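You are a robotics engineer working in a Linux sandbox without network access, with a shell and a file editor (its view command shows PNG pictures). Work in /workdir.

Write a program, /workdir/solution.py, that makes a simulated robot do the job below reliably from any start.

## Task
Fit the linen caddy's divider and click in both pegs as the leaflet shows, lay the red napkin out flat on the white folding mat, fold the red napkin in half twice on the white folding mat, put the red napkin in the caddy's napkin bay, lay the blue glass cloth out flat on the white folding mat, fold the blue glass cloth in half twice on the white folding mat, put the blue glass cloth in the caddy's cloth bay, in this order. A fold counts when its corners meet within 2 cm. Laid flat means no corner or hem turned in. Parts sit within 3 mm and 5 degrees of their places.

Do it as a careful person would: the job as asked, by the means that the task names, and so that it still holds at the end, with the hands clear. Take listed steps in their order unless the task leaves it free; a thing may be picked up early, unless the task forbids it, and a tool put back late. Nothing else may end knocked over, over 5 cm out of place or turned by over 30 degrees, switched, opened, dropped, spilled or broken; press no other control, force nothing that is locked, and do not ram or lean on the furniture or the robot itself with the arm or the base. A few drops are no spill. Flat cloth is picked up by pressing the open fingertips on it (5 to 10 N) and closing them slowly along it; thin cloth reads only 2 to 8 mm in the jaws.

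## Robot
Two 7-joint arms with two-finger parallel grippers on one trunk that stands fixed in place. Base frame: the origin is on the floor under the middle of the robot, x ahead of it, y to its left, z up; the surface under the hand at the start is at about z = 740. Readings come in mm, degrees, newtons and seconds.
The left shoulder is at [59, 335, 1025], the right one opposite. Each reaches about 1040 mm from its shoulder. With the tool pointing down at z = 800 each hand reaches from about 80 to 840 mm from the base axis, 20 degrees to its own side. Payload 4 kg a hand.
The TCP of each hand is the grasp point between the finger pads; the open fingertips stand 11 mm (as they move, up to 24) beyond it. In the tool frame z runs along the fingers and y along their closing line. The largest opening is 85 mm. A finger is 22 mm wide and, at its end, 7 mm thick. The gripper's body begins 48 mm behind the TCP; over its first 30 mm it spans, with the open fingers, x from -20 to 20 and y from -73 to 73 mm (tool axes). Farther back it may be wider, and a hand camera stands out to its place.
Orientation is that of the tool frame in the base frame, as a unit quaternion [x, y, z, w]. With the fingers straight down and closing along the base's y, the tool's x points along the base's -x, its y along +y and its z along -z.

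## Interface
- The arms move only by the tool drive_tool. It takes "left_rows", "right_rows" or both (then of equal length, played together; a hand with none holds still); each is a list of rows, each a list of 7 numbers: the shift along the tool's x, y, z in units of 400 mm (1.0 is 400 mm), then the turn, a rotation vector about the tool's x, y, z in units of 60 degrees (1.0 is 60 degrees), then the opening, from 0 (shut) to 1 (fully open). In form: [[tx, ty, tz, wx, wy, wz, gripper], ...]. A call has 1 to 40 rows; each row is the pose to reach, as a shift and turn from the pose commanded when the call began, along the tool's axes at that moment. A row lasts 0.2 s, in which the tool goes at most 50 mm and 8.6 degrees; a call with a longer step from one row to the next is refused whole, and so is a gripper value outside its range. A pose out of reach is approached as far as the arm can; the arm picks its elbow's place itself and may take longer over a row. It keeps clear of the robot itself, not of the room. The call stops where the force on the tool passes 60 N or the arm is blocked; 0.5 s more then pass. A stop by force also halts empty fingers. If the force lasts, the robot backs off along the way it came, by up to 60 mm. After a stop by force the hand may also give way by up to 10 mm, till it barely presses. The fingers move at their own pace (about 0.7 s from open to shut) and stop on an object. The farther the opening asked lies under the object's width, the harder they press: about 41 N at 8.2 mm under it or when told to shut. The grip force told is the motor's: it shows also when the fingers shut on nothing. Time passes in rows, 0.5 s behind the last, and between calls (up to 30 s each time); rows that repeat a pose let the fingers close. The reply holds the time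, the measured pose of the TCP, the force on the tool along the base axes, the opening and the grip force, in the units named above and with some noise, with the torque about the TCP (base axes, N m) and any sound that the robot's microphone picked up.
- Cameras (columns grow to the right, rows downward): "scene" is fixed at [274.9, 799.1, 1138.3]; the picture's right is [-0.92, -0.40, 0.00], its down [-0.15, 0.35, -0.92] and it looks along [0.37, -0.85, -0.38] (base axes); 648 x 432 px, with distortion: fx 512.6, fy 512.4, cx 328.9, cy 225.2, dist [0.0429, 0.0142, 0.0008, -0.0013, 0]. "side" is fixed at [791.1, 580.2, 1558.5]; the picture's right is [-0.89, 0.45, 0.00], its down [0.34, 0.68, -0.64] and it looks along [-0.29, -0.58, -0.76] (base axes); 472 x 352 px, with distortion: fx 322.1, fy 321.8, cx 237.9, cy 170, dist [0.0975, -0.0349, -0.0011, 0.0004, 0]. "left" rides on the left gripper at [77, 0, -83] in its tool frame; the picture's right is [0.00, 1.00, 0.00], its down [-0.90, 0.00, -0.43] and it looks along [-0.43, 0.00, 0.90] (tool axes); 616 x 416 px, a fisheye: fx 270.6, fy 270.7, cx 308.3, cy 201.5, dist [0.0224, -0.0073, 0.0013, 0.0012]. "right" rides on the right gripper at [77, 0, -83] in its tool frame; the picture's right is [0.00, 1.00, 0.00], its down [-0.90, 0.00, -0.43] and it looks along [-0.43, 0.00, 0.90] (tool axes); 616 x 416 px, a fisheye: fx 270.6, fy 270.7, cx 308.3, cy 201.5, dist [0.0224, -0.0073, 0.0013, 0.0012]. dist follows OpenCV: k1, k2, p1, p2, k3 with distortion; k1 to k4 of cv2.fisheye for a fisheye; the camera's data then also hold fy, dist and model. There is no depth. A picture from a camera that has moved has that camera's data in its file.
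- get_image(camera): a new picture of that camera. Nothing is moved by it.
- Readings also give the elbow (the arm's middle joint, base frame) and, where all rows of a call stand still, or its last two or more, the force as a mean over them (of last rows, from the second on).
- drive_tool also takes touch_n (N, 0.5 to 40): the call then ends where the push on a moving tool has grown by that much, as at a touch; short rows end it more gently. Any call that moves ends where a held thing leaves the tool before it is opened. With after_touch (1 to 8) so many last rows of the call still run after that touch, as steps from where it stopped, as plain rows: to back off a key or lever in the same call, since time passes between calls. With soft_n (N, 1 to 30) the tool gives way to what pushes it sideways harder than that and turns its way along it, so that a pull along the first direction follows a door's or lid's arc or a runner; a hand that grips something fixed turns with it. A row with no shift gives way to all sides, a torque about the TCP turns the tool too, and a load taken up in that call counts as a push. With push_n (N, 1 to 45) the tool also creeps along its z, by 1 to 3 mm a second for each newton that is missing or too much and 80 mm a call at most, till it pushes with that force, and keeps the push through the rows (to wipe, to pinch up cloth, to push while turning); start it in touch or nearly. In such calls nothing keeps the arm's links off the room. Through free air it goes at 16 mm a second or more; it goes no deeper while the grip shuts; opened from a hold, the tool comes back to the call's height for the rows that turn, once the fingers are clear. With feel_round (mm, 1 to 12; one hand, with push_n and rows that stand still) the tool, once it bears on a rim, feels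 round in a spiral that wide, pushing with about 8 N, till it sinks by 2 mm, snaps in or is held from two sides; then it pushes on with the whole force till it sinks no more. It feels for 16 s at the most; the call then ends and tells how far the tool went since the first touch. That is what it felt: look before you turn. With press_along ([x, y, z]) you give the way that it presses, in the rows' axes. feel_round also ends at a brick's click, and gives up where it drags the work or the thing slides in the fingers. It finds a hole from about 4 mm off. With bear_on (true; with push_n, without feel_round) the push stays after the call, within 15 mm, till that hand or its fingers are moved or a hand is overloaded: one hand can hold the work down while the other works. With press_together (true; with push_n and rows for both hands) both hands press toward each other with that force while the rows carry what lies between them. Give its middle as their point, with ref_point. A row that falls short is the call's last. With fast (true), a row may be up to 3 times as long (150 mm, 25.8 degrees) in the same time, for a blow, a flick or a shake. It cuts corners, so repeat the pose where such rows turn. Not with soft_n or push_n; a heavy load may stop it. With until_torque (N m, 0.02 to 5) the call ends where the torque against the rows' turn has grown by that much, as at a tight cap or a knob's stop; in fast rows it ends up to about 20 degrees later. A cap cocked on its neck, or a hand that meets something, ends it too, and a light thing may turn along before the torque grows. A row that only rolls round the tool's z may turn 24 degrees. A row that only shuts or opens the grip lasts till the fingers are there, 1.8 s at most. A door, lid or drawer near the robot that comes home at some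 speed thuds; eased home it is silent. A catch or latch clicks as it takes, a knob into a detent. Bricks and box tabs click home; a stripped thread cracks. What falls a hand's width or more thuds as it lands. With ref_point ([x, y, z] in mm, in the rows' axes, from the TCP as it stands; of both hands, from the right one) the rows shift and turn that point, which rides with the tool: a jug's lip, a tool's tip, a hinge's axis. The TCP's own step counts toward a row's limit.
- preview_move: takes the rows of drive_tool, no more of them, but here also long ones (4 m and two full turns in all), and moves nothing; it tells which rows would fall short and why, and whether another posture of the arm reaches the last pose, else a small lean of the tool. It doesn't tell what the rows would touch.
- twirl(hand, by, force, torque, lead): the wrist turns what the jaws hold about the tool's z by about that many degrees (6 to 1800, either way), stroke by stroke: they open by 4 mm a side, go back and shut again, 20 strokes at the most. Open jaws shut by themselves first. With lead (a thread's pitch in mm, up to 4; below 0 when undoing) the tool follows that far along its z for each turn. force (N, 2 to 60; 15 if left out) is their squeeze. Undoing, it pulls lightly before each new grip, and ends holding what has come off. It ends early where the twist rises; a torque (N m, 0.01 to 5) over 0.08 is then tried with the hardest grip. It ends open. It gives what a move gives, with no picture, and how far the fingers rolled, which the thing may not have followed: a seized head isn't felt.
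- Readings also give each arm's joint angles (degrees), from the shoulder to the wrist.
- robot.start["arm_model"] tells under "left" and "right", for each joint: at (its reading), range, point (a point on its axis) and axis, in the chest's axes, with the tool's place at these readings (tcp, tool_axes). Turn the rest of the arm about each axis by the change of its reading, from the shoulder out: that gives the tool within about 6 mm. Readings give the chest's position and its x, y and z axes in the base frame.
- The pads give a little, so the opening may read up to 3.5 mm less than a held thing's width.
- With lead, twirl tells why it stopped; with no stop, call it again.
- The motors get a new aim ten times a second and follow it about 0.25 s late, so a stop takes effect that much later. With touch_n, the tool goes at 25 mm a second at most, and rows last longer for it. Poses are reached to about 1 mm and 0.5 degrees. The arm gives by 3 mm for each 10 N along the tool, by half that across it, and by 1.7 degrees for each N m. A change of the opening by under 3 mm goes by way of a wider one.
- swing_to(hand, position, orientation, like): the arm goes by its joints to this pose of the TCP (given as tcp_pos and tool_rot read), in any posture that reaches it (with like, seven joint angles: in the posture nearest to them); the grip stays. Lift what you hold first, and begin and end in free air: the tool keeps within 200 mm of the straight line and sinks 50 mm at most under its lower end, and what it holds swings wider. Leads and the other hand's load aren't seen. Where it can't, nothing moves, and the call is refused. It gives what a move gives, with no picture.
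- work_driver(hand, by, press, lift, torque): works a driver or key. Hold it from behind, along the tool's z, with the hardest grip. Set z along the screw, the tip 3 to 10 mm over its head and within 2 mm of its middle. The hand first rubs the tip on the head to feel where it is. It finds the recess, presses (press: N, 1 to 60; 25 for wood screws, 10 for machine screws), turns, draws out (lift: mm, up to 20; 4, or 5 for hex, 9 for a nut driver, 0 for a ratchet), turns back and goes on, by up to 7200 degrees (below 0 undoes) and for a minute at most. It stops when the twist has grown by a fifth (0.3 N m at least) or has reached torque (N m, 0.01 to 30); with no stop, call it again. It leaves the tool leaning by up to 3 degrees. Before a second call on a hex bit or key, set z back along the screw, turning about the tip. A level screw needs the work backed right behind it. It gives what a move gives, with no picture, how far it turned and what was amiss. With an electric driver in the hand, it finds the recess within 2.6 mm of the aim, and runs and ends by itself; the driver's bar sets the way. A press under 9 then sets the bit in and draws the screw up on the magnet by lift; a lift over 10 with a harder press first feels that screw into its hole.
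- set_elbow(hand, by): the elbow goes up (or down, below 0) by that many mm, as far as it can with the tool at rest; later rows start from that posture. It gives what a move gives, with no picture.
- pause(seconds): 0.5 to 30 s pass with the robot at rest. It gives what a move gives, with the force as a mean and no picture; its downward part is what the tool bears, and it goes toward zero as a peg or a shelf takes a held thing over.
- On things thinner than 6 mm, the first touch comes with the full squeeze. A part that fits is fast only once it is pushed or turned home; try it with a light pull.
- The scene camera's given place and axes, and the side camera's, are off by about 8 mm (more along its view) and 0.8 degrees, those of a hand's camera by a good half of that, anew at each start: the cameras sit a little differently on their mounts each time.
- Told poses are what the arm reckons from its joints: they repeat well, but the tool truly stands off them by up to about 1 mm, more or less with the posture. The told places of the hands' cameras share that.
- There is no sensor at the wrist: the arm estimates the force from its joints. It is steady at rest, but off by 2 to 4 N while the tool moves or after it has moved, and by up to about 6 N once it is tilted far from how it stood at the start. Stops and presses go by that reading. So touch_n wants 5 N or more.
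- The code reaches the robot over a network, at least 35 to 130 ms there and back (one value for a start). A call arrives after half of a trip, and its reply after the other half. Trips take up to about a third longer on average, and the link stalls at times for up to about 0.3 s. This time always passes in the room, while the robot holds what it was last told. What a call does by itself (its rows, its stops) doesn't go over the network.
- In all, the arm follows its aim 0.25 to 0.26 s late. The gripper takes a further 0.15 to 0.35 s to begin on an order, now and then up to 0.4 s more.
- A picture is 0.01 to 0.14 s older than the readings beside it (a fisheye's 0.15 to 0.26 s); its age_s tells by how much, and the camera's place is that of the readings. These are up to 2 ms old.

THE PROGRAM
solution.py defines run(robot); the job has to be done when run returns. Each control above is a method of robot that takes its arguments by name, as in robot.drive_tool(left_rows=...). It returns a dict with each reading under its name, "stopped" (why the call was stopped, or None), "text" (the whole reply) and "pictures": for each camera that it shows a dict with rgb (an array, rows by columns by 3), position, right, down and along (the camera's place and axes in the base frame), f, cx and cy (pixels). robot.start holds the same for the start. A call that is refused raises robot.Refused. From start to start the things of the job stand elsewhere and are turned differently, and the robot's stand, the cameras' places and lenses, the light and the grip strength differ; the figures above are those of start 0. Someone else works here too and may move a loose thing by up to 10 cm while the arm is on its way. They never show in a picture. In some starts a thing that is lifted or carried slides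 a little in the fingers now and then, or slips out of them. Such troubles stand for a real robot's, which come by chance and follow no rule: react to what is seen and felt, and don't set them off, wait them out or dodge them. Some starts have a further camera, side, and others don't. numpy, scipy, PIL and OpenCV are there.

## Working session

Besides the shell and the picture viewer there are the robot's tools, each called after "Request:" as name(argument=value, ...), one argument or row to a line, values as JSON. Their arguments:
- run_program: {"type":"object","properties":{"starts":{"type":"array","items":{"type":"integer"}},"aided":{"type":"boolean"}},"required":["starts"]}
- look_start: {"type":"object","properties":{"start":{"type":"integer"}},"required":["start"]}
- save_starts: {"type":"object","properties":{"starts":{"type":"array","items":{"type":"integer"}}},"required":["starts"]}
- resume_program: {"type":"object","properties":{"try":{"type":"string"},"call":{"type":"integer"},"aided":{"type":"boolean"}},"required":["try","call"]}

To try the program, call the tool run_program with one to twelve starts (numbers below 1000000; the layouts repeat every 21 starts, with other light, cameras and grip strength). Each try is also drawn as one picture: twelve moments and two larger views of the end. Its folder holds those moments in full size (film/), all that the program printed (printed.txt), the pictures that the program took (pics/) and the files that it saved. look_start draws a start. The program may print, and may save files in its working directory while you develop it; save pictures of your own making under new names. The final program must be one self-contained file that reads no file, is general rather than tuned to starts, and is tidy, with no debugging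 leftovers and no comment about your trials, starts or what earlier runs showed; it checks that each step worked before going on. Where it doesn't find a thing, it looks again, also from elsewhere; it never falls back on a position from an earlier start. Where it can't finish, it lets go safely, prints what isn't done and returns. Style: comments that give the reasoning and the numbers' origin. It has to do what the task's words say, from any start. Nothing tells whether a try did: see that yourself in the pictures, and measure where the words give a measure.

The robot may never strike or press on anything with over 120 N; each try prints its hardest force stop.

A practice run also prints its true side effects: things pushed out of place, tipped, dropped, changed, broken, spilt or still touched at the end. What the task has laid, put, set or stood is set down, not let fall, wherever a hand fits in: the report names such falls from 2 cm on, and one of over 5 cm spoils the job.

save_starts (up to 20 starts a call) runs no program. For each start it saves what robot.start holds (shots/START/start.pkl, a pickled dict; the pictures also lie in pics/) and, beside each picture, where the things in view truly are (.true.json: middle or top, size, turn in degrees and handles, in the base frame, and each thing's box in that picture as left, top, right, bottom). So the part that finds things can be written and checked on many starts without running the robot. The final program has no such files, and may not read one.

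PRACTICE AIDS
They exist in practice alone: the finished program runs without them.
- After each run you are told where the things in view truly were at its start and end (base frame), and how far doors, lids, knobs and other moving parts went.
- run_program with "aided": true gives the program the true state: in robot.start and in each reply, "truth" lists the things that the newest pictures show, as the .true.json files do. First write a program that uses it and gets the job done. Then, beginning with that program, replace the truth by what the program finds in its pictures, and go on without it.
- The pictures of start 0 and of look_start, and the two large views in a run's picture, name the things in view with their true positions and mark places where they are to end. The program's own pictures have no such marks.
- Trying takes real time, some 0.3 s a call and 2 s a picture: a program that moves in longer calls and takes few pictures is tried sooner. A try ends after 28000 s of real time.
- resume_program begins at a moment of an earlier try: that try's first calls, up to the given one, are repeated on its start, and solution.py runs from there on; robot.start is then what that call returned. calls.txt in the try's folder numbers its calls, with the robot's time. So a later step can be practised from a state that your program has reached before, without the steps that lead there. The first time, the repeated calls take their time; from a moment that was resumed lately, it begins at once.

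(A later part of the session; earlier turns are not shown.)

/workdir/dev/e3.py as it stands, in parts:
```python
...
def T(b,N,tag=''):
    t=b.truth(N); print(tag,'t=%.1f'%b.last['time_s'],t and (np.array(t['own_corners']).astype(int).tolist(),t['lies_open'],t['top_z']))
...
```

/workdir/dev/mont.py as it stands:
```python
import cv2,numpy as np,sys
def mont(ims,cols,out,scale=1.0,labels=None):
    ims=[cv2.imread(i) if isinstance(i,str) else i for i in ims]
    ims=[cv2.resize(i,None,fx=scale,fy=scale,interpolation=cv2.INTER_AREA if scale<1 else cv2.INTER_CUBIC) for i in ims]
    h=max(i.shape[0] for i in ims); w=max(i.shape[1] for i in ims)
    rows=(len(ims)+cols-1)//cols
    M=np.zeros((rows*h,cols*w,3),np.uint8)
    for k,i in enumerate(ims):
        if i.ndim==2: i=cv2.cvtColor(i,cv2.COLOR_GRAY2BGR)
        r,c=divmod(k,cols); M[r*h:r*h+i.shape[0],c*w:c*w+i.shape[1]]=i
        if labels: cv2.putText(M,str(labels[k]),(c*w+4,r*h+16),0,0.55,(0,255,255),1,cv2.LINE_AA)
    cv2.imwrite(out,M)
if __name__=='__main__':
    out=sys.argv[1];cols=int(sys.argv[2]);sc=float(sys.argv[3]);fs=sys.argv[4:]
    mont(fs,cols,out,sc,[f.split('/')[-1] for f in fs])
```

Request:
run_program(
  starts=[18,2],
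  aided=true,
)

```text
start 18: the program ran to its end; ended at 41 s after 20 calls; force stops 2, the hardest at 85 N; side effects: table napkin is still touched; picture: runs/005_start18/film.png
truly, at the start (base frame, mm): caddy divider middle [725.0, -35.0, 779.0], turned -90.0 degrees; red marker peg middle [755.0, -163.0, 754.0], turned 36.0 degrees; blue marker peg middle [746.0, 119.0, 754.0], turned -7.0 degrees; red napkin middle [448.0, -328.0, 759.0], its own corners [[470.0, -340.0, 741.0], [373.0, -248.0, 741.0], [367.0, -292.0, 741.0], [442.0, -376.0, 741.0]], 25% lying open; white folding mat top [498.0, -35.0, 742.0], turned 90.0 degrees; caddy's napkin bay top [439.0, 253.0, 744.0], turned 90.0 degrees; blue glass cloth middle [591.0, -462.0, 762.0], its own corners [[521.0, -461.0, 743.0], [561.0, -524.0, 741.0], [643.0, -514.0, 741.0], [577.0, -440.0, 741.0]], 23% lying open; caddy's cloth bay top [635.0, 253.0, 744.0], turned 90.0 degrees; linen caddy middle [537.0, 266.0, 760.0], turned 0.0 degrees; parts holder middle [708.0, -35.0, 754.0], turned -90.0 degrees
truly, at the end (base frame, mm): caddy divider middle [725.0, -35.0, 779.0], turned -90.0 degrees; red marker peg middle [755.0, -163.0, 754.0], turned 36.0 degrees; blue marker peg middle [746.0, 119.0, 754.0], turned -7.0 degrees; red napkin middle [491.0, -221.0, 804.0], its own corners [[372.0, -201.0, 805.0], [569.0, -320.0, 752.0], [401.0, -213.0, 742.0], [488.0, -166.0, 966.0]], 28% lying open; white folding mat top [498.0, -35.0, 742.0], turned 90.0 degrees; caddy's napkin bay top [439.0, 253.0, 744.0], turned 90.0 degrees; blue glass cloth middle [597.0, -474.0, 761.0], its own corners [[524.0, -464.0, 745.0], [560.0, -526.0, 741.0], [640.0, -524.0, 741.0], [584.0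, -450.0, 741.0]], 23% lying open; caddy's cloth bay top [635.0, 253.0, 744.0], turned 90.0 degrees; parts holder middle [708.0, -35.0, 754.0], turned -90.0 degrees; linen caddy middle [537.0, 266.0, 760.0], turned 0.0 degrees
   stopped: stopped in row 4 (right hand): the force on the tool changed by as much as was asked; the commanded pose now lies on the row's line, as far along as the tool got
touch right t 4.3 p [386.3, -260.5, 764.7] F [0.6, 1.7, 1.5] o 40.7 gf 0.3 q [-30.1, 56.5, -64.9, 126.5, 73.0, 52.0, 142.0]
pinched right t 8.1 p [386.3, -260.3, 766.2] F [1.5, -0.4, 5.4] o 8.6 gf 25.6 q [-30.2, 56.3, -65.0, 126.5, 72.7, 52.0, 142.0]
 t=8.1 ([[470, -340, 741], [386, -258, 741], [359, -295, 741], [442, -376, 741]], 0.26, 808.0)
   stopped: stopped in row 19 (right hand): the force on the tool passed its limit at 70 N (the readings are from after the stop); the commanded pose is now the measured one
 right t 16.0 p [577.3, -395.3, 766.3] F [-0.2, 0.2, 4.8] o 2.5 gf 9.5 q [-40.5, 67.3, -65.0, 89.7, 64.8, 65.7, 158.2]
 t=22.6 ([[422, -198, 743], [574, -395, 757], [441, -250, 742], [519, -82, 743]], 0.48, 777.0)
60.948646068573
touch right t 28.6 p [513.6, -115.9, 817.8] F [-1.4, 0.5, 1.1] o 40.3 gf 0.1 q [-13.9, 95.4, -113.3, 96.7, 92.5, 104.9, 175.2]
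pinched right t 31.5 p [513.5, -113.9, 807.9] F [0.2, 1.0, 1.4] o 0.0 gf 20.5 q [-14.0, 96.1, -112.3, 96.9, 93.3, 104.0, 175.3]
 t=31.5 ([[422, -198, 743], [574, -395, 757], [441, -250, 742], [519, -82, 743]], 0.48, 777.0)
   stopped: stopped in row 6 (right hand): the force on the tool passed its limit at 85 N (the readings are from after the stop); the commanded pose is now the measured one
 right t 34.8 p [517.4, -84.7, 768.1] F [1.1, 0.5, 3.5] o 0.0 gf 21.0 q [-9.7, 93.1, -101.3, 92.5, 92.7, 96.7, 175.0]
 t=41.0 ([[371, -199, 804], [569, -320, 752], [401, -213, 742], [489, -166, 966]], 0.28, 968.0)
94.13926911354065

start 2: the program ran to its end; ended at 48 s after 20 calls; force stops 1, the hardest at 69 N; side effects: none; picture: runs/005_start2/film.png
truly, at the start (base frame, mm): caddy divider middle [738.0, -37.0, 779.0], turned -89.0 degrees; red marker peg middle [790.0, 111.0, 754.0], turned -141.0 degrees; blue marker peg middle [710.0, 88.0, 754.0], turned 102.0 degrees; red napkin middle [448.0, -328.0, 759.0], its own corners [[470.0, -340.0, 741.0], [372.0, -248.0, 741.0], [367.0, -292.0, 741.0], [442.0, -377.0, 741.0]], 25% lying open; white folding mat top [497.0, -35.0, 742.0], turned 90.0 degrees; caddy's napkin bay top [439.0, 253.0, 744.0], turned 90.0 degrees; blue glass cloth middle [591.0, -462.0, 762.0], its own corners [[521.0, -461.0, 743.0], [560.0, -524.0, 741.0], [642.0, -514.0, 741.0], [577.0, -440.0, 741.0]], 23% lying open; caddy's cloth bay top [635.0, 253.0, 744.0], turned 90.0 degrees; descaler carton middle [439.0, 540.0, 749.0], turned -4.0 degrees; brown mailer right inner wall middle [462.0, 652.0, 741.0], turned to 0.0 degrees (shut 90.0, open 0.0); brown mailer right wall top middle [462.0, 689.0, 741.0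], turned to 0.0 degrees (shut 90.0, open 0.0); test strip case middle [564.0, 545.0, 748.0], turned 5.0 degrees; brown mailer right outer wall middle [462.0, 727.0, 741.0], turned to -0.0 degrees (shut 90.0, open 0.0); brown mailer right front ear middle [375.0, 741.0, 741.0], turned to -0.0 degrees (shut 90.0, open 0.0); brown mailer right back ear middle [549.0, 741.0, 741.0], turned to 0.0 degrees (shut 90.0, open 0.0); brown mailer right lid wing middle [637.0, 747.0, 741.0], turned to 0.0 degrees (shut 90.0, open 0.0)
truly, at the end (base frame, mm): caddy divider middle [738.0, -37.0, 779.0], turned -89.0 degrees; red marker peg middle [790.0, 111.0, 754.0], turned -141.0 degrees; blue marker peg middle [710.0, 88.0, 754.0], turned 102.0 degrees; red napkin middle [484.0, -106.0, 749.0], its own corners [[454.0, -162.0, 745.0], [511.0, -289.0, 741.0], [449.0, -163.0, 743.0], [480.0, 103.0, 743.0]], 51% lying open; white folding mat top [497.0, -35.0, 742.0], turned 90.0 degrees; caddy's napkin bay top [439.0, 253.0, 744.0], turned 90.0 degrees; blue glass cloth middle [594.0, -470.0, 761.0], its own corners [[524.0, -465.0, 745.0], [561.0, -528.0, 741.0], [642.0, -518.0, 741.0], [579.0, -447.0, 741.0]], 23% lying open; caddy's cloth bay top [635.0, 253.0, 744.0], turned 90.0 degrees; parts holder middle [721.0, -37.0, 754.0], turned -89.0 degrees; descaler carton middle [439.0, 540.0, 749.0], turned -4.0 degrees; brown mailer right inner wall middle [462.0, 652.0, 741.0], turned to 0.0 degrees (shut 90.0, open 0.0); brown mailer right wall top middle [462.0, 689.0, 741.0], turned to 0.0 degrees (shut 90.0, open 0.0); test strip case middle [564.0, 545.0, 748.0], turned 5.0 degrees; brown mailer right outer wall middle [462.0, 727.0, 741.0], turned to -0.0 degrees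 (shut 90.0, open 0.0); brown mailer right front ear middle [375.0, 741.0, 741.0], turned to -0.0 degrees (shut 90.0, open 0.0); brown mailer right back ear middle [549.0, 741.0, 741.0], turned to 0.0 degrees (shut 90.0, open 0.0)
truly, parts that move: brown mailer right inner wall turns from 90 (shut) to 0 (open) degrees: 0 at the start, 0 to 0 on the way, 0 at the end; brown mailer right wall top turns from 90 (shut) to 0 (open) degrees: 0 at the start, 0 to 0 on the way, 0 at the end; brown mailer right outer wall turns from 90 (shut) to 0 (open) degrees: -0 at the start, -0 to -0 on the way, -0 at the end; brown mailer right front ear turns from 90 (shut) to 0 (open) degrees: -0 at the start, -0 to -0 on the way, -0 at the end; brown mailer right back ear turns from 90 (shut) to 0 (open) degrees: 0 at the start, 0 to 0 on the way, 0 at the end; brown mailer right lid wing turns from 90 (shut) to 0 (open) degrees: 0 at the start, 0 to 0 on the way, 0 at the end
   stopped: stopped in row 4 (right hand): the force on the tool changed by as much as was asked; the commanded pose now lies on the row's line, as far along as the tool got
touch right t 3.4 p [384.7, -259.9, 764.2] F [-1.5, 0.8, -0.2] o 40.2 gf 0.1 q [28.2, 35.3, 22.0, 128.5, -35.0, 22.0, -111.9]
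pinched right t 7.0 p [386.9, -259.8, 765.5] F [-0.7, -1.8, 6.5] o 2.1 gf 45.0 q [28.5, 35.2, 22.3, 128.4, -35.0, 22.1, -112.2]
 t=7.0 ([[470, -340, 741], [388, -258, 742], [357, -296, 741], [442, -377, 741]], 0.27, 806.0)
   stopped: stopped in row 19 (right hand): the force on the tool passed its limit at 69 N (the readings are from after the stop); the commanded pose is now the measured one
 right t 15.9 p [555.7, -400.4, 765.8] F [-1.7, -0.1, 5.3] o 2.1 gf 44.4 q [29.0, 68.3, 74.3, 98.1, -72.3, 73.7, -104.8]
 t=21.5 ([[460, -168, 748], [551, -407, 749], [408, -244, 741], [552, -64, 743]], 0.52, 769.0)
58.93086075782776
   stopped: stopped in row 3 (right hand): the force on the tool changed by as much as was asked; the commanded pose now lies on the row's line, as far along as the tool got
touch right t 25.7 p [551.6, -88.3, 766.9] F [-1.5, -1.2, 1.6] o 40.2 gf 0.1 q [53.8, 63.9, 63.4, 90.7, -71.3, 70.7, -62.1]
pinched right t 33.6 p [554.5, -88.2, 768.1] F [0.4, -0.8, 7.3] o 2.1 gf 16.5 q [53.9, 63.8, 63.3, 90.5, -71.2, 70.1, -62.0]
 t=33.6 ([[460, -168, 748], [551, -407, 749], [408, -244, 741], [552, -64, 743]], 0.5, 778.0)
 right t 42.7 p [478.3, 74.7, 768.9] F [-0.9, -3.1, 2.5] o 2.1 gf 16.4 q [71.0, 64.9, 62.7, 85.3, -70.9, 69.1, -84.2]
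 t=48.1 ([[454, -162, 745], [511, -289, 741], [449, -163, 743], [480, 103, 743]], 0.51, 768.0)
121.98753213882446
```

```bash
cd /workdir; python3 dev/mont.py view/a.png 3 1 $(ls runs/005_start18/pics/*.png runs/005_start2/pics/*.png | grep -v 000_ | sed 2d)
```

```text
(no output)
```

View /workdir/view/a.png

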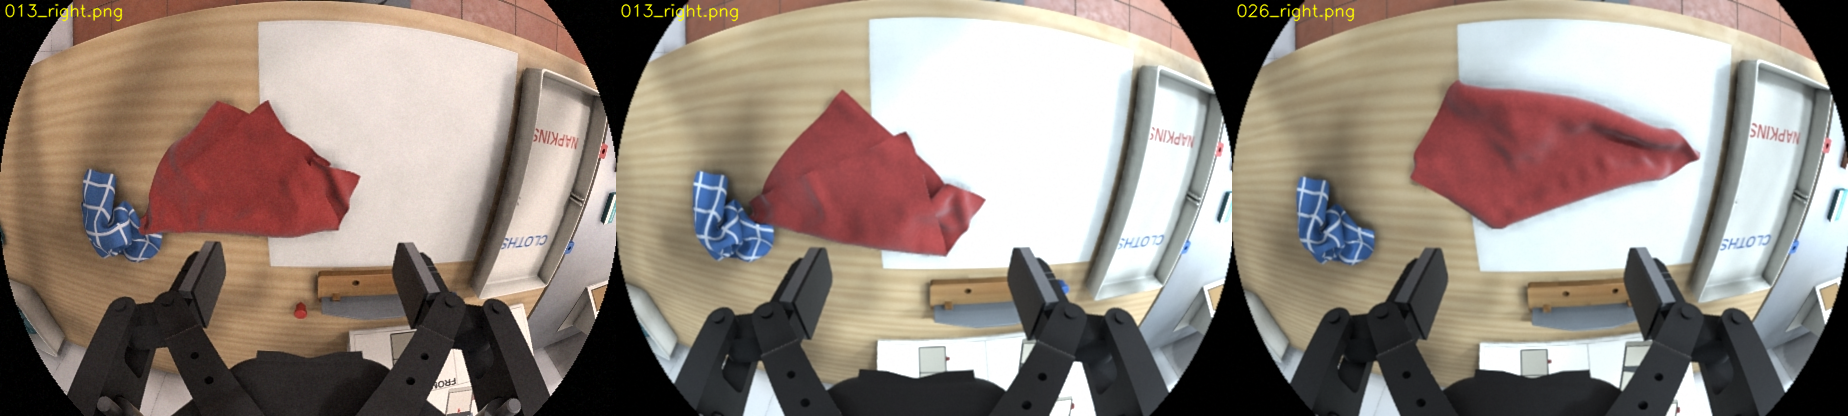

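```bash
cd /workdir; python3 -c "
import pickle,numpy as np
for s in range(0,40):
    d=pickle.load(open(f'shots/{s}/start.pkl','rb'))
    print(s,np.round(d['left_joint angles']).astype(int).tolist(),np.round(d['right_joint angles']).astype(int).tolist(),np.round(d['left_tool_rot'],1).tolist()[:2],np.round(d['right_tool_rot'],1).tolist()[:2],d['pictures']['left']['rgb'].shape[:2],d['pictures']['left']['f'],d['pictures']['left']['model'][0],d['pictures']['scene']['rgb'].shape[:2])
"
cat > dev/k0.py <<'E'
import pickle,numpy as np
from scipy.spatial.transform import Rotation as Rot
np.set_printoptions(precision=3,suppress=True)
for s in (0,2):
  d=pickle.load(open(f'/workdir/shots/{s}/start.pkl','rb'))
  for h in ('left','right'):
    m=d['arm_model'][h]; R=np.eye(3); t=np.zeros(3); print(h)
    for p,a,q in zip(np.array(m['point']),np.array(m['axis']),m['at']):
        print((R@p+t).round(1),R@a)
        Ri=Rot.from_rotvec(a*np.radians(-q)).as_matrix(); t=t+R@(p-Ri@p); R=R@Ri
    print(R@m['tcp']+t,(R@np.array(m['tool_axes']).T).T.round(2).tolist())
E
python3 dev/k0.py | head -18
```

```text
0 [-6, 33, -46, 78, 23, 79, 141] [120, -36, 83, 94, 35, 91, 141] [0.0, 1.0] [0.0, 1.0] (416, 616) 270.6 f (432, 648)
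1 [44, 20, -1, 87, 0, 73, 135] [-7, 34, 40, 71, -21, 82, -135] [-0.0, 1.0] [0.0, 1.0] (416, 616) 270.6 f (432, 648)
2 [-16, 23, 30, 70, -11, 90, -135] [29, 24, 52, 86, -19, 79, -155] [0.0, 1.0] [0.0, 1.0] (416, 616) 270.6 f (432, 648)
3 [7, 31, -28, 72, 14, 80, 146] [-42, 40, -85, 93, 40, 85, 134] [0.0, 1.0] [0.0, 1.0] (416, 616) 270.6 f (432, 648)
4 [0, 26, 37, 82, -16, 77, -142] [115, -36, 77, 92, 35, 96, 143] [0.0, 1.0] [0.0, 1.0] (416, 616) 270.6 f (432, 648)
5 [31, 40, -8, 45, 5, 95, 144] [14, 29, 56, 75, -24, 88, -141] [0.0, 1.0] [-0.0, 1.0] (416, 616) 270.6 f (432, 648)
6 [8, 22, -31, 84, 12, 78, 140] [-47, 35, -87, 89, 35, 89, 140] [-0.0, 1.0] [0.0, 1.0] (416, 616) 270.6 f (432, 648)
7 [25, 21, -26, 88, 9, 74, 128] [35, 30, 62, 89, -27, 77, -150] [0.0, 1.0] [-0.0, 1.0] (416, 616) 270.6 f (432, 648)
8 [40, 18, -5, 82, 2, 80, 134] [119, -39, 78, 94, 38, 94, 138] [-0.0, 1.0] [0.0, 1.0] (416, 616) 270.6 f (432, 648)
9 [-8, 25, 37, 78, -15, 81, -136] [-41, 39, -70, 84, 37, 82, 150] [0.0, 1.0] [0.0, 1.0] (416, 616) 270.6 f (432, 648)
10 [16, 21, -23, 72, 8, 89, 142] [-51, 39, -92, 94, 39, 88, 137] [0.0, 1.0] [0.0, 1.0] (416, 616) 270.6 f (432, 648)
11 [-14, 24, 32, 72, -12, 87, -135] [-40, 33, -80, 85, 33, 89, 141] [0.0, 1.0] [0.0, 1.0] (416, 616) 270.6 f (432, 648)
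12 [38, 21, -12, 82, 4, 77, 131] [19, 14, 48, 85, -10, 86, -151] [-0.0, 1.0] [-0.0, 1.0] (416, 616) 270.6 f (432, 648)
13 [50, 20, 7, 88, -3, 72, 138] [25, 27, 66, 81, -25, 88, -140] [0.0, 1.0] [-0.0, 1.0] (416, 616) 270.6 f (432, 648)
14 [6, 18, -30, 82, 9, 82, 144] [25, 37, 68, 76, -34, 88, -140] [0.0, 1.0] [-0.0, 1.0] (416, 616) 270.6 f (432, 648)
15 [15, 20, -22, 75, 7, 87, 144] [26, 37, 68, 76, -34, 88, -141] [-0.0, 1.0] [0.0, 1.0] (416, 616) 270.6 f (432, 648)
16 [6, 34, -33, 72, 18, 79, 142] [-32, 33, -72, 85, 32, 84, 140] [0.0, 1.0] [0.0, 1.0] (416, 616) 270.6 f (432, 648)
17 [13, 36, -27, 68, 15, 80, 142] [5, 28, 43, 80, -19, 79, -141] [0.0, 1.0] [0.0, 1.0] (416, 616) 270.6 f (432, 648)
18 [23, 23, -17, 68, 6, 90, 141] [-34, 34, -78, 81, 34, 90, 139] [-0.0, 1.0] [-0.0, 1.0] (416, 616) 270.6 f (432, 648)
19 [17, 22, -22, 76, 8, 83, 141] [-49, 37, -89, 91, 37, 88, 138] [-0.0, 1.0] [0.0, 1.0] (416, 616) 270.6 f (432, 648)
20 [6, 28, 48, 79, -20, 83, -139] [-2, 25, 37, 87, -16, 73, -139] [-0.0, 1.0] [-0.0, 1.0] (416, 616) 270.6 f (432, 648)
21 [7, 20, -31, 82, 10, 81, 142] [49, 25, 80, 91, -25, 85, -148] [0.0, 1.0] [0.0, 1.0] (416, 616) 270.6 f (432, 648)
22 [15, 30, 53, 82, -24, 80, -141] [-17, 22, 27, 75, -10, 85, -137] [0.0, 1.0] [0.0, 1.0] (416, 616) 270.6 f (432, 648)
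23 [4, 18, -31, 84, 9, 81, 145] [31, 26, 54, 86, -22, 78, -155] [0.0, 1.0] [0.0, 1.0] (416, 616) 270.6 f (432, 648)
24 [18, 23, -21, 78, 8, 81, 141] [-45, 28, -79, 82, 28, 92, 148] [0.0, 1.0] [0.0, 1.0] (416, 616) 270.6 f (432, 648)
25 [21, 24, -20, 69, 8, 89, 140] [22, 18, 57, 84, -15, 86, -145] [0.0, 1.0] [-0.0, 1.0] (416, 616) 270.6 f (432, 648)
26 [45, 24, -3, 86, 1, 71, 132] [10, 23, 46, 86, -17, 78, -143] [0.0, 1.0] [0.0, 1.0] (416, 616) 270.6 f (432, 648)
27 [-9, 22, -52, 81, 17, 85, 137] [-36, 30, -74, 80, 28, 90, 145] [0.0, 1.0] [0.0, 1.0] (416, 616) 270.6 f (432, 648)
28 [23, 23, -16, 73, 6, 85, 142] [29, 24, 54, 87, -20, 78, -154] [-0.0, 1.0] [0.0, 1.0] (416, 616) 270.6 f (432, 648)
29 [20, 35, -20, 53, 12, 94, 144] [18, 33, 53, 81, -26, 79, -144] [-0.0, 1.0] [-0.0, 1.0] (416, 616) 270.6 f (432, 648)
30 [20, 36, -22, 53, 13, 92, 143] [122, -40, 79, 96, 40, 92, 136] [0.0, 1.0] [0.0, 1.0] (416, 616) 270.6 f (432, 648)
31 [15, 22, -24, 79, 9, 81, 141] [43, 30, 66, 93, -28, 76, -153] [0.0, 1.0] [-0.0, 1.0] (416, 616) 270.6 f (432, 648)
32 [13, 24, -28, 82, 11, 77, 139] [-34, 33, -74, 86, 32, 85, 140] [-0.0, 1.0] [0.0, 1.0] (416, 616) 270.6 f (432, 648)
33 [53, 25, 6, 81, -3, 74, 133] [39, 21, 79, 85, -21, 90, -141] [-0.0, 1.0] [-0.0, 1.0] (416, 616) 270.6 f (432, 648)
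34 [27, 37, -10, 44, 6, 99, 146] [18, 19, 54, 84, -16, 85, -143] [-0.0, 1.0] [0.0, 1.0] (416, 616) 270.6 f (432, 648)
35 [19, 24, -21, 80, 8, 78, 140] [-39, 28, -75, 80, 27, 92, 147] [-0.0, 1.0] [0.0, 1.0] (416, 616) 270.6 f (432, 648)
36 [8, 34, -33, 70, 18, 81, 142] [117, -40, 76, 96, 38, 94, 138] [0.0, 1.0] [0.0, 1.0] (416, 616) 270.6 f (432, 648)
37 [4, 18, -31, 85, 9, 79, 144] [-47, 37, -88, 91, 37, 88, 138] [-0.0, 1.0] [0.0, 1.0] (416, 616) 270.6 f (432, 648)
38 [48, 22, 0, 71, 0, 88, 133] [1, 34, 40, 74, -21, 80, -142] [0.0, 1.0] [-0.0, 1.0] (416, 616) 270.6 f (432, 648)
39 [-3, 33, -42, 75, 22, 80, 142] [-42, 34, -82, 86, 33, 89, 141] [0.0, 1.0] [0.0, 1.0] (416, 616) 270.6 f (432, 648)
left
[  60.   330.  -128.4] [ 0.  0. -1.]
[ 60.  335.3   0. ] [-0.  1.  0.]
[ 60.  341.7 210.4] [-0.  0.  1.]
[ 60.  335.4 420.8] [-0.  1. -0.]
[ 60.  329.  629.2] [-0.  0.  1.]
[ 60.  328.9 735.1] [ 0.  1. -0.]
[ 60.  328.6 902.5] [-0.  0.  1.]
[  60.012  328.58  1044.598] [[-1.0, 0.0, -0.0], [-0.0, -1.0, 0.0], [-0.0, 0.0, 1.0]]
right
[  60.  -330.  -128.4] [0. 0. 1.]
[  60.  -335.3    0. ] [0. 1. 0.]
[  60.  -341.7  210.4] [-0. -0. -1.]
[  60.  -335.4  420.7] [ 0.  1. -0.]
[  60.  -329.1  629.2] [-0. -0. -1.]
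[  60.  -328.9  735.2] [-0.  1. -0.]
[  60.1 -328.6  902.7] [-0. -0. -1.]
[  60.128 -328.598 1044.67 ] [[-1.0, 0.0, 0.0], [-0.0, -1.0, 0.0], [0.0, 0.0, 1.0]]
```

```bash
mkdir -p /workdir/src; cd /workdir; cat > src/10_geometry.py <<'E'
import numpy as np
import cv2
from scipy import ndimage, optimize
from scipy.spatial.transform import Rotation

HANDS = ('left', 'right')
UP = np.array([0.0, 0.0, 1.0])


# ---------------------------------------------------------------- geometry

def unit(v):
    v = np.asarray(v, float)
    return v / (np.linalg.norm(v, axis=-1, keepdims=True) + 1e-12)


def heading(degrees):
    """Level unit vector; 0 is straight ahead, 90 is the robot's left."""
    return np.array([np.cos(np.radians(degrees)), np.sin(np.radians(degrees)), 0.0])


def bearing(v):
    return float(np.degrees(np.arctan2(v[1], v[0])))


def wrap(degrees, period=360.0):
    return (degrees + period / 2) % period - period / 2


def at(point, z):
    return np.array([point[0], point[1], z], float)


def turn(axis, degrees):
    return Rotation.from_rotvec(unit(axis) * np.radians(degrees)).as_matrix()


def tool(yaw, lean=0.0):
    """Tool axes with the fingers down and the camera on the side `yaw`.

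    `lean` swings the fingertips toward that side. It turns about the closing line, so both
    fingertips stay at one height."""
    return turn(UP, yaw) @ turn([0, 1, 0], -lean) @ np.diag([1.0, -1.0, -1.0])


def project(cam, points):
    """Pixels at which a camera shows points of the base frame."""
    d = np.asarray(points, float) - cam['position']
    x, y, z = d @ cam['right'], d @ cam['down'], d @ cam['along']
    k = cam['dist']
    if cam['model'] == 'fisheye':
        r = np.hypot(x, y) + 1e-9
        t = np.arctan2(r, z)
        t2 = t * t
        s = t * (1 + t2 * (k[0] + t2 * (k[1] + t2 * (k[2] + t2 * k[3])))) / r
        u, v = x * s, y * s
    else:
        z = np.maximum(z, 1e-3)
        x, y = np.clip(x / z, -2, 2), np.clip(y / z, -2, 2)
        r2 = x * x + y * y
        s = 1 + r2 * (k[0] + r2 * (k[1] + r2 * k[4]))
        u = x * s + 2 * k[2] * x * y + k[3] * (r2 + 2 * x * x)
        v = y * s + k[2] * (r2 + 2 * y * y) + 2 * k[3] * x * y
    return np.stack([cam['f'] * u + cam['cx'], cam['fy'] * v + cam['cy']], -1)


def rays(cam, pixels):
    """Unit directions in the base frame along which pixels look."""
    pixels = np.asarray(pixels, float)
    flat = pixels.reshape(-1, 2)
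    x, y = (flat[:, 0] - cam['cx']) / cam['f'], (flat[:, 1] - cam['cy']) / cam['fy']
    k = cam['dist']
    if cam['model'] == 'fisheye':
        r = np.hypot(x, y) + 1e-12
        t = r
        for _ in range(6):
            t2 = t * t
            t = r / (1 + t2 * (k[0] + t2 * (k[1] + t2 * (k[2] + t2 * k[3]))))
        d = np.stack([np.sin(t) * x / r, np.sin(t) * y / r, np.cos(t)], -1)
    else:
        q = cv2.undistortPoints(np.stack([x, y], -1)[:, None], np.eye(3), np.array(k, float))[:, 0]
        d = unit(np.c_[q, np.ones(len(q))])
    return (d @ np.array([cam['right'], cam['down'], cam['along']])).reshape(*pixels.shape[:-1], 3)


def on_level(cam, pixels, z):
    """Where pixels meet the level plane at height z."""
    d = rays(cam, pixels)
    return cam['position'] + d * ((z - cam['position'][2]) / np.minimum(d[..., 2], -1e-3))[..., None]

E
cat > src/20_motion.py <<'E'

# ---------------------------------------------------------------- arms

class ArmModel:
    """The joint chain of robot.start['arm_model'], used to judge reach and to name postures."""

    def __init__(self, model, chest, chest_axes):
        axes = np.array(chest_axes, float).T
        self.points = np.array(model['point']) @ axes.T + chest
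        self.axes = unit(np.array(model['axis']) @ axes.T)
        self.rest = np.array(model['at'], float)
        self.limits = np.array(model['range'], float)
        self.tcp = axes @ model['tcp'] + chest
        self.tool = axes @ np.array(model['tool_axes']).T
        self.shoulder = at(self.points[0], self.points[1][2])
        self.upper = np.linalg.norm(self.points[3] - self.points[1])
        self.fore = np.linalg.norm(self.points[5] - self.points[3])
        self.hand = np.linalg.norm(self.tcp - self.points[5])

    def forward(self, angles):
        """Tool place, tool axes and Jacobian (mm and radians) at these joint angles."""
        rot, shift, points, axes = np.eye(3), np.zeros(3), [], []
        steps = Rotation.from_rotvec(self.axes * np.radians(angles - self.rest)[:, None]).as_matrix()
        for point, axis, step in zip(self.points, self.axes, steps):
            points.append(rot @ point + shift)
            axes.append(rot @ axis)
            shift = shift + rot @ (point - step @ point)
            rot = rot @ step
        tcp = rot @ self.tcp + shift
        return tcp, rot @ self.tool, np.r_[np.cross(axes, tcp - np.array(points)).T, np.array(axes).T]

    def posture(self, place, axes):
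        """Elbow-up joint angles for a pose: the posture with the most room to every joint limit."""
        way = bearing(place - self.hand * axes[:, 2] - self.shoulder)
        angles = np.array([way * self.axes[0][2], 40.0, 0.0, 80.0, 0.0, 50.0, 0.0])
        weight = np.array([1, 1, 1, 300, 300, 300.0])
        for _ in range(60):
            tcp, rot, jacobian = self.forward(angles)
            miss = np.r_[place - tcp, Rotation.from_matrix(axes @ rot.T).as_rotvec()] * weight
            if np.linalg.norm(miss) < 0.5:
                break
            jacobian = jacobian * weight[:, None]
            jacobian[:, 2] = 0  # the upper arm doesn't roll, which keeps the elbow on top
            step = np.degrees(jacobian.T @ np.linalg.solve(jacobian @ jacobian.T + 400 * np.eye(6), miss))
            angles = np.clip(angles + step * min(1, 25 / np.abs(step).max()), *self.limits.T)
        return angles

    def slack(self, place, axes):
        """How comfortably a pose is reached, in mm (a degree counts as 3 mm); below 0 it isn't."""
        to_wrist = place - self.hand * axes[:, 2] - self.shoulder
        span = np.linalg.norm(to_wrist)
        stretch = self.upper + self.fore - 10 - span
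        cramp = span - 265  # the elbow's limit of 145 degrees leaves 245 mm
        if min(stretch, cramp) < 0:
            return min(stretch, cramp)
        line = to_wrist / span
        along = (self.upper ** 2 - self.fore ** 2 + span ** 2) / (2 * span)
        elbow = along * line + np.sqrt(self.upper ** 2 - along ** 2) * unit(UP - line[2] * line)
        forearm = unit(to_wrist - elbow)
        bend = np.degrees(np.arccos(np.clip(forearm @ axes[:, 2], -1, 1)))
        hinge = unit(np.cross(axes[:, 2], forearm))
        roll = np.degrees(np.arccos(np.clip(hinge @ axes[:, 1], -1, 1)))
        twist = np.degrees(np.arccos(np.clip(hinge @ unit(np.cross(line, UP)), -1, 1)))
        # A straight wrist is singular, and the two roll joints end at 175 degrees.
        return min(stretch, cramp, 3 * (112 - bend), 3 * (bend - 12), 3 * (155 - roll), 3 * (120 - twist))


class Robot:
    """The robot's controls in terms of poses in the base frame; openings are in mm."""

    FULL = 85.0

    def __init__(self, robot):
        self.api = robot
        self.state = dict(robot.start)
        chest = np.array(self.state['chest position'], float)
        self.arm = {h: ArmModel(self.state['arm_model'][h], chest, self.state['chest axes']) for h in HANDS}
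        self.asked = {h: min(self.FULL, self.opening(h)) for h in HANDS}

    def place(self, hand):
        return np.array(self.state[hand + '_tcp_pos'], float)

    def axes(self, hand):
        return Rotation.from_quat(self.state[hand + '_tool_rot']).as_matrix()

    def opening(self, hand):
        return float(self.state[hand + '_opening'])

    def force(self, hand):
        return np.array(self.state[hand + '_contact_force'], float)

    def note(self, reply):
        self.state.update(reply)
        return reply

    def pause(self, seconds):
        return self.note(self.api.pause(seconds=seconds))

    def picture(self, camera):
        return self.note(self.api.get_image(camera=camera))['pictures'][camera]

    def drive(self, paths, **options):
        """Play lists of (place, axes, opening), one row each, for one hand or both together."""
        count = max(len(path) for path in paths.values())
        for first in range(0, count, 40):
            rows = {}
            for hand, path in paths.items():
                part = (list(path) + [path[-1]] * count)[first:min(first + 40, count)]
                place, axes = self.place(hand), self.axes(hand)
                rows[hand + '_rows'] = [
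                    [*(axes.T @ (p - place) / 400).tolist(),
                     *(np.degrees(Rotation.from_matrix(axes.T @ r).as_rotvec()) / 60).tolist(),
                     float(np.clip(width / self.FULL, 0, 1))] for p, r, width in part]
                self.asked[hand] = part[-1][2]
            reply = self.note(self.api.drive_tool(**rows, **options))
            if reply['stopped']:
                break
        return reply

    def go(self, ways, step=45.0, rest=0, **options):
        """Move through waypoints (place, axes, opening) on straight lines; None keeps a value.

        Two hands pass their waypoints together. `rest` rows stand still at the end."""
        now = {h: (self.place(h), self.axes(h), self.asked[h]) for h in ways}
        paths = {h: [] for h in ways}
        for leg in zip(*ways.values()):
            goals = {h: tuple(old if new is None else new for old, new in zip(now[h], point))
                     for h, point in zip(ways, leg)}
            turns = {h: Rotation.from_matrix(now[h][1].T @ goals[h][1]).as_rotvec() for h in ways}
            count = int(np.ceil(max(1, *(np.linalg.norm(goals[h][0] - now[h][0]) / step for h in ways),
                                    *(np.degrees(np.linalg.norm(turns[h])) / 8.2 for h in ways))))
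            for h in ways:
                place, axes, _ = now[h]
                paths[h] += [(place + (goals[h][0] - place) * s, axes @ Rotation.from_rotvec(turns[h] * s).as_matrix(),
                              goals[h][2]) for s in np.arange(1, count + 1) / count]
            now = goals
        return self.drive({h: path + path[-1:] * rest for h, path in paths.items()}, **options)

    def move(self, hand, place=None, axes=None, opening=None, **options):
        place = None if place is None else np.asarray(place, float)
        return self.go({hand: [(place, axes, opening)]}, **options)

    def swing(self, hand, place, axes):
        """Go by the joints into the elbow-up posture; False if the robot finds no way."""
        try:
            self.note(self.api.swing_to(hand=hand, position=[float(v) for v in place],
                                        orientation=Rotation.from_matrix(axes).as_quat().tolist(),
                                        like=self.arm[hand].posture(np.asarray(place, float), axes).tolist()))
        except self.api.Refused as e:
            print('swing refused', e)  #DEV
            return False
        return True

E
cat > dev/devhead.py <<'E'

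# ---- dev helpers
import time, os, sys, json, pickle
np.set_printoptions(precision=1, suppress=True, linewidth=200)
def show(b,h,tag=''):
    s=b.state; print(tag,h,'t',s['time_s'],'p',s[h+'_tcp_pos'],'F',s[h+'_contact_force'],'o',s[h+'_opening'],'gf',s[h+'_grasp_force'],'q',np.round(s[h+'_joint angles']).astype(int).tolist(), ('STOP '+s['stopped'][:90]) if s['stopped'] else '')
def truth(b,name):
    for t in b.state.get('truth',[]):
        if t['name']==name: return t
def T(b,N,tag=''):
    t=truth(b,N); print(tag,'t=%.1f'%b.state['time_s'],t and (np.array(t['own_corners']).astype(int).tolist(),t['lies_open'],t['top_z']))
def loadpic(f):
    c={k:(np.array(v) if isinstance(v,list) else v) for k,v in json.load(open(f.replace('.png','.json'))).items()}
    c['rgb']=cv2.imread(f)[...,::-1].copy(); return c
def ortho(c,x0,x1,y0,y1,z,res=1.0):
    xs=np.arange(x1,x0,-res); ys=np.arange(y1,y0,-res); X,Y=np.meshgrid(xs,ys,indexing='ij')
    uv=project(c,np.stack([X,Y,np.full_like(X,z)],-1)).astype(np.float32)
    return cv2.remap(c['rgb'],uv[...,0],uv[...,1],cv2.INTER_CUBIC)
E
cat > dev/mk.sh <<'E'
#!/bin/bash
# mk.sh experiment.py -> solution.py (library + dev helpers + experiment); also dev/lib.py
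cd /workdir
cat src/[1-8]*.py dev/devhead.py > dev/lib.py
[ -n "$1" ] && cat dev/lib.py "$1" > solution.py && python3 -m py_compile solution.py
exit 0
E
chmod +x dev/mk.sh
cat > dev/e4.py <<'E'
def run(robot):
    b=Robot(robot)
    for h,s in (('left',1),('right',-1)):
        show(b,h)
        p=np.array([480,s*260,1030.]); R=tool(0,25); print(b.arm[h].posture(p,R), b.arm[h].slack(p,R))
        print(b.swing(h,p,R)); show(b,h); b.picture(h)
    print(b.state['text'][:200])
    h='right'
    for p,R in (([350,-300,900],tool(90,0)),([700,-200,850],tool(10,20)),([480,60,1150],tool(45,45)),([480,-300,820],tool(-90,0)),([480,-300,1000],tool(0,25)),([900,-300,1200],tool(0,0))):
        p=np.array(p,float); r=b.move(h,p,R); show(b,h,'slack %.0f %s'%(b.arm[h].slack(p,R),b.arm[h].posture(p,R).round()))
    print(r['text'][:400]); print(r['text'][-400:]); print([k for k in r if k not in robot.start])
E
dev/mk.sh dev/e4.py
```

```text
(no output)
```

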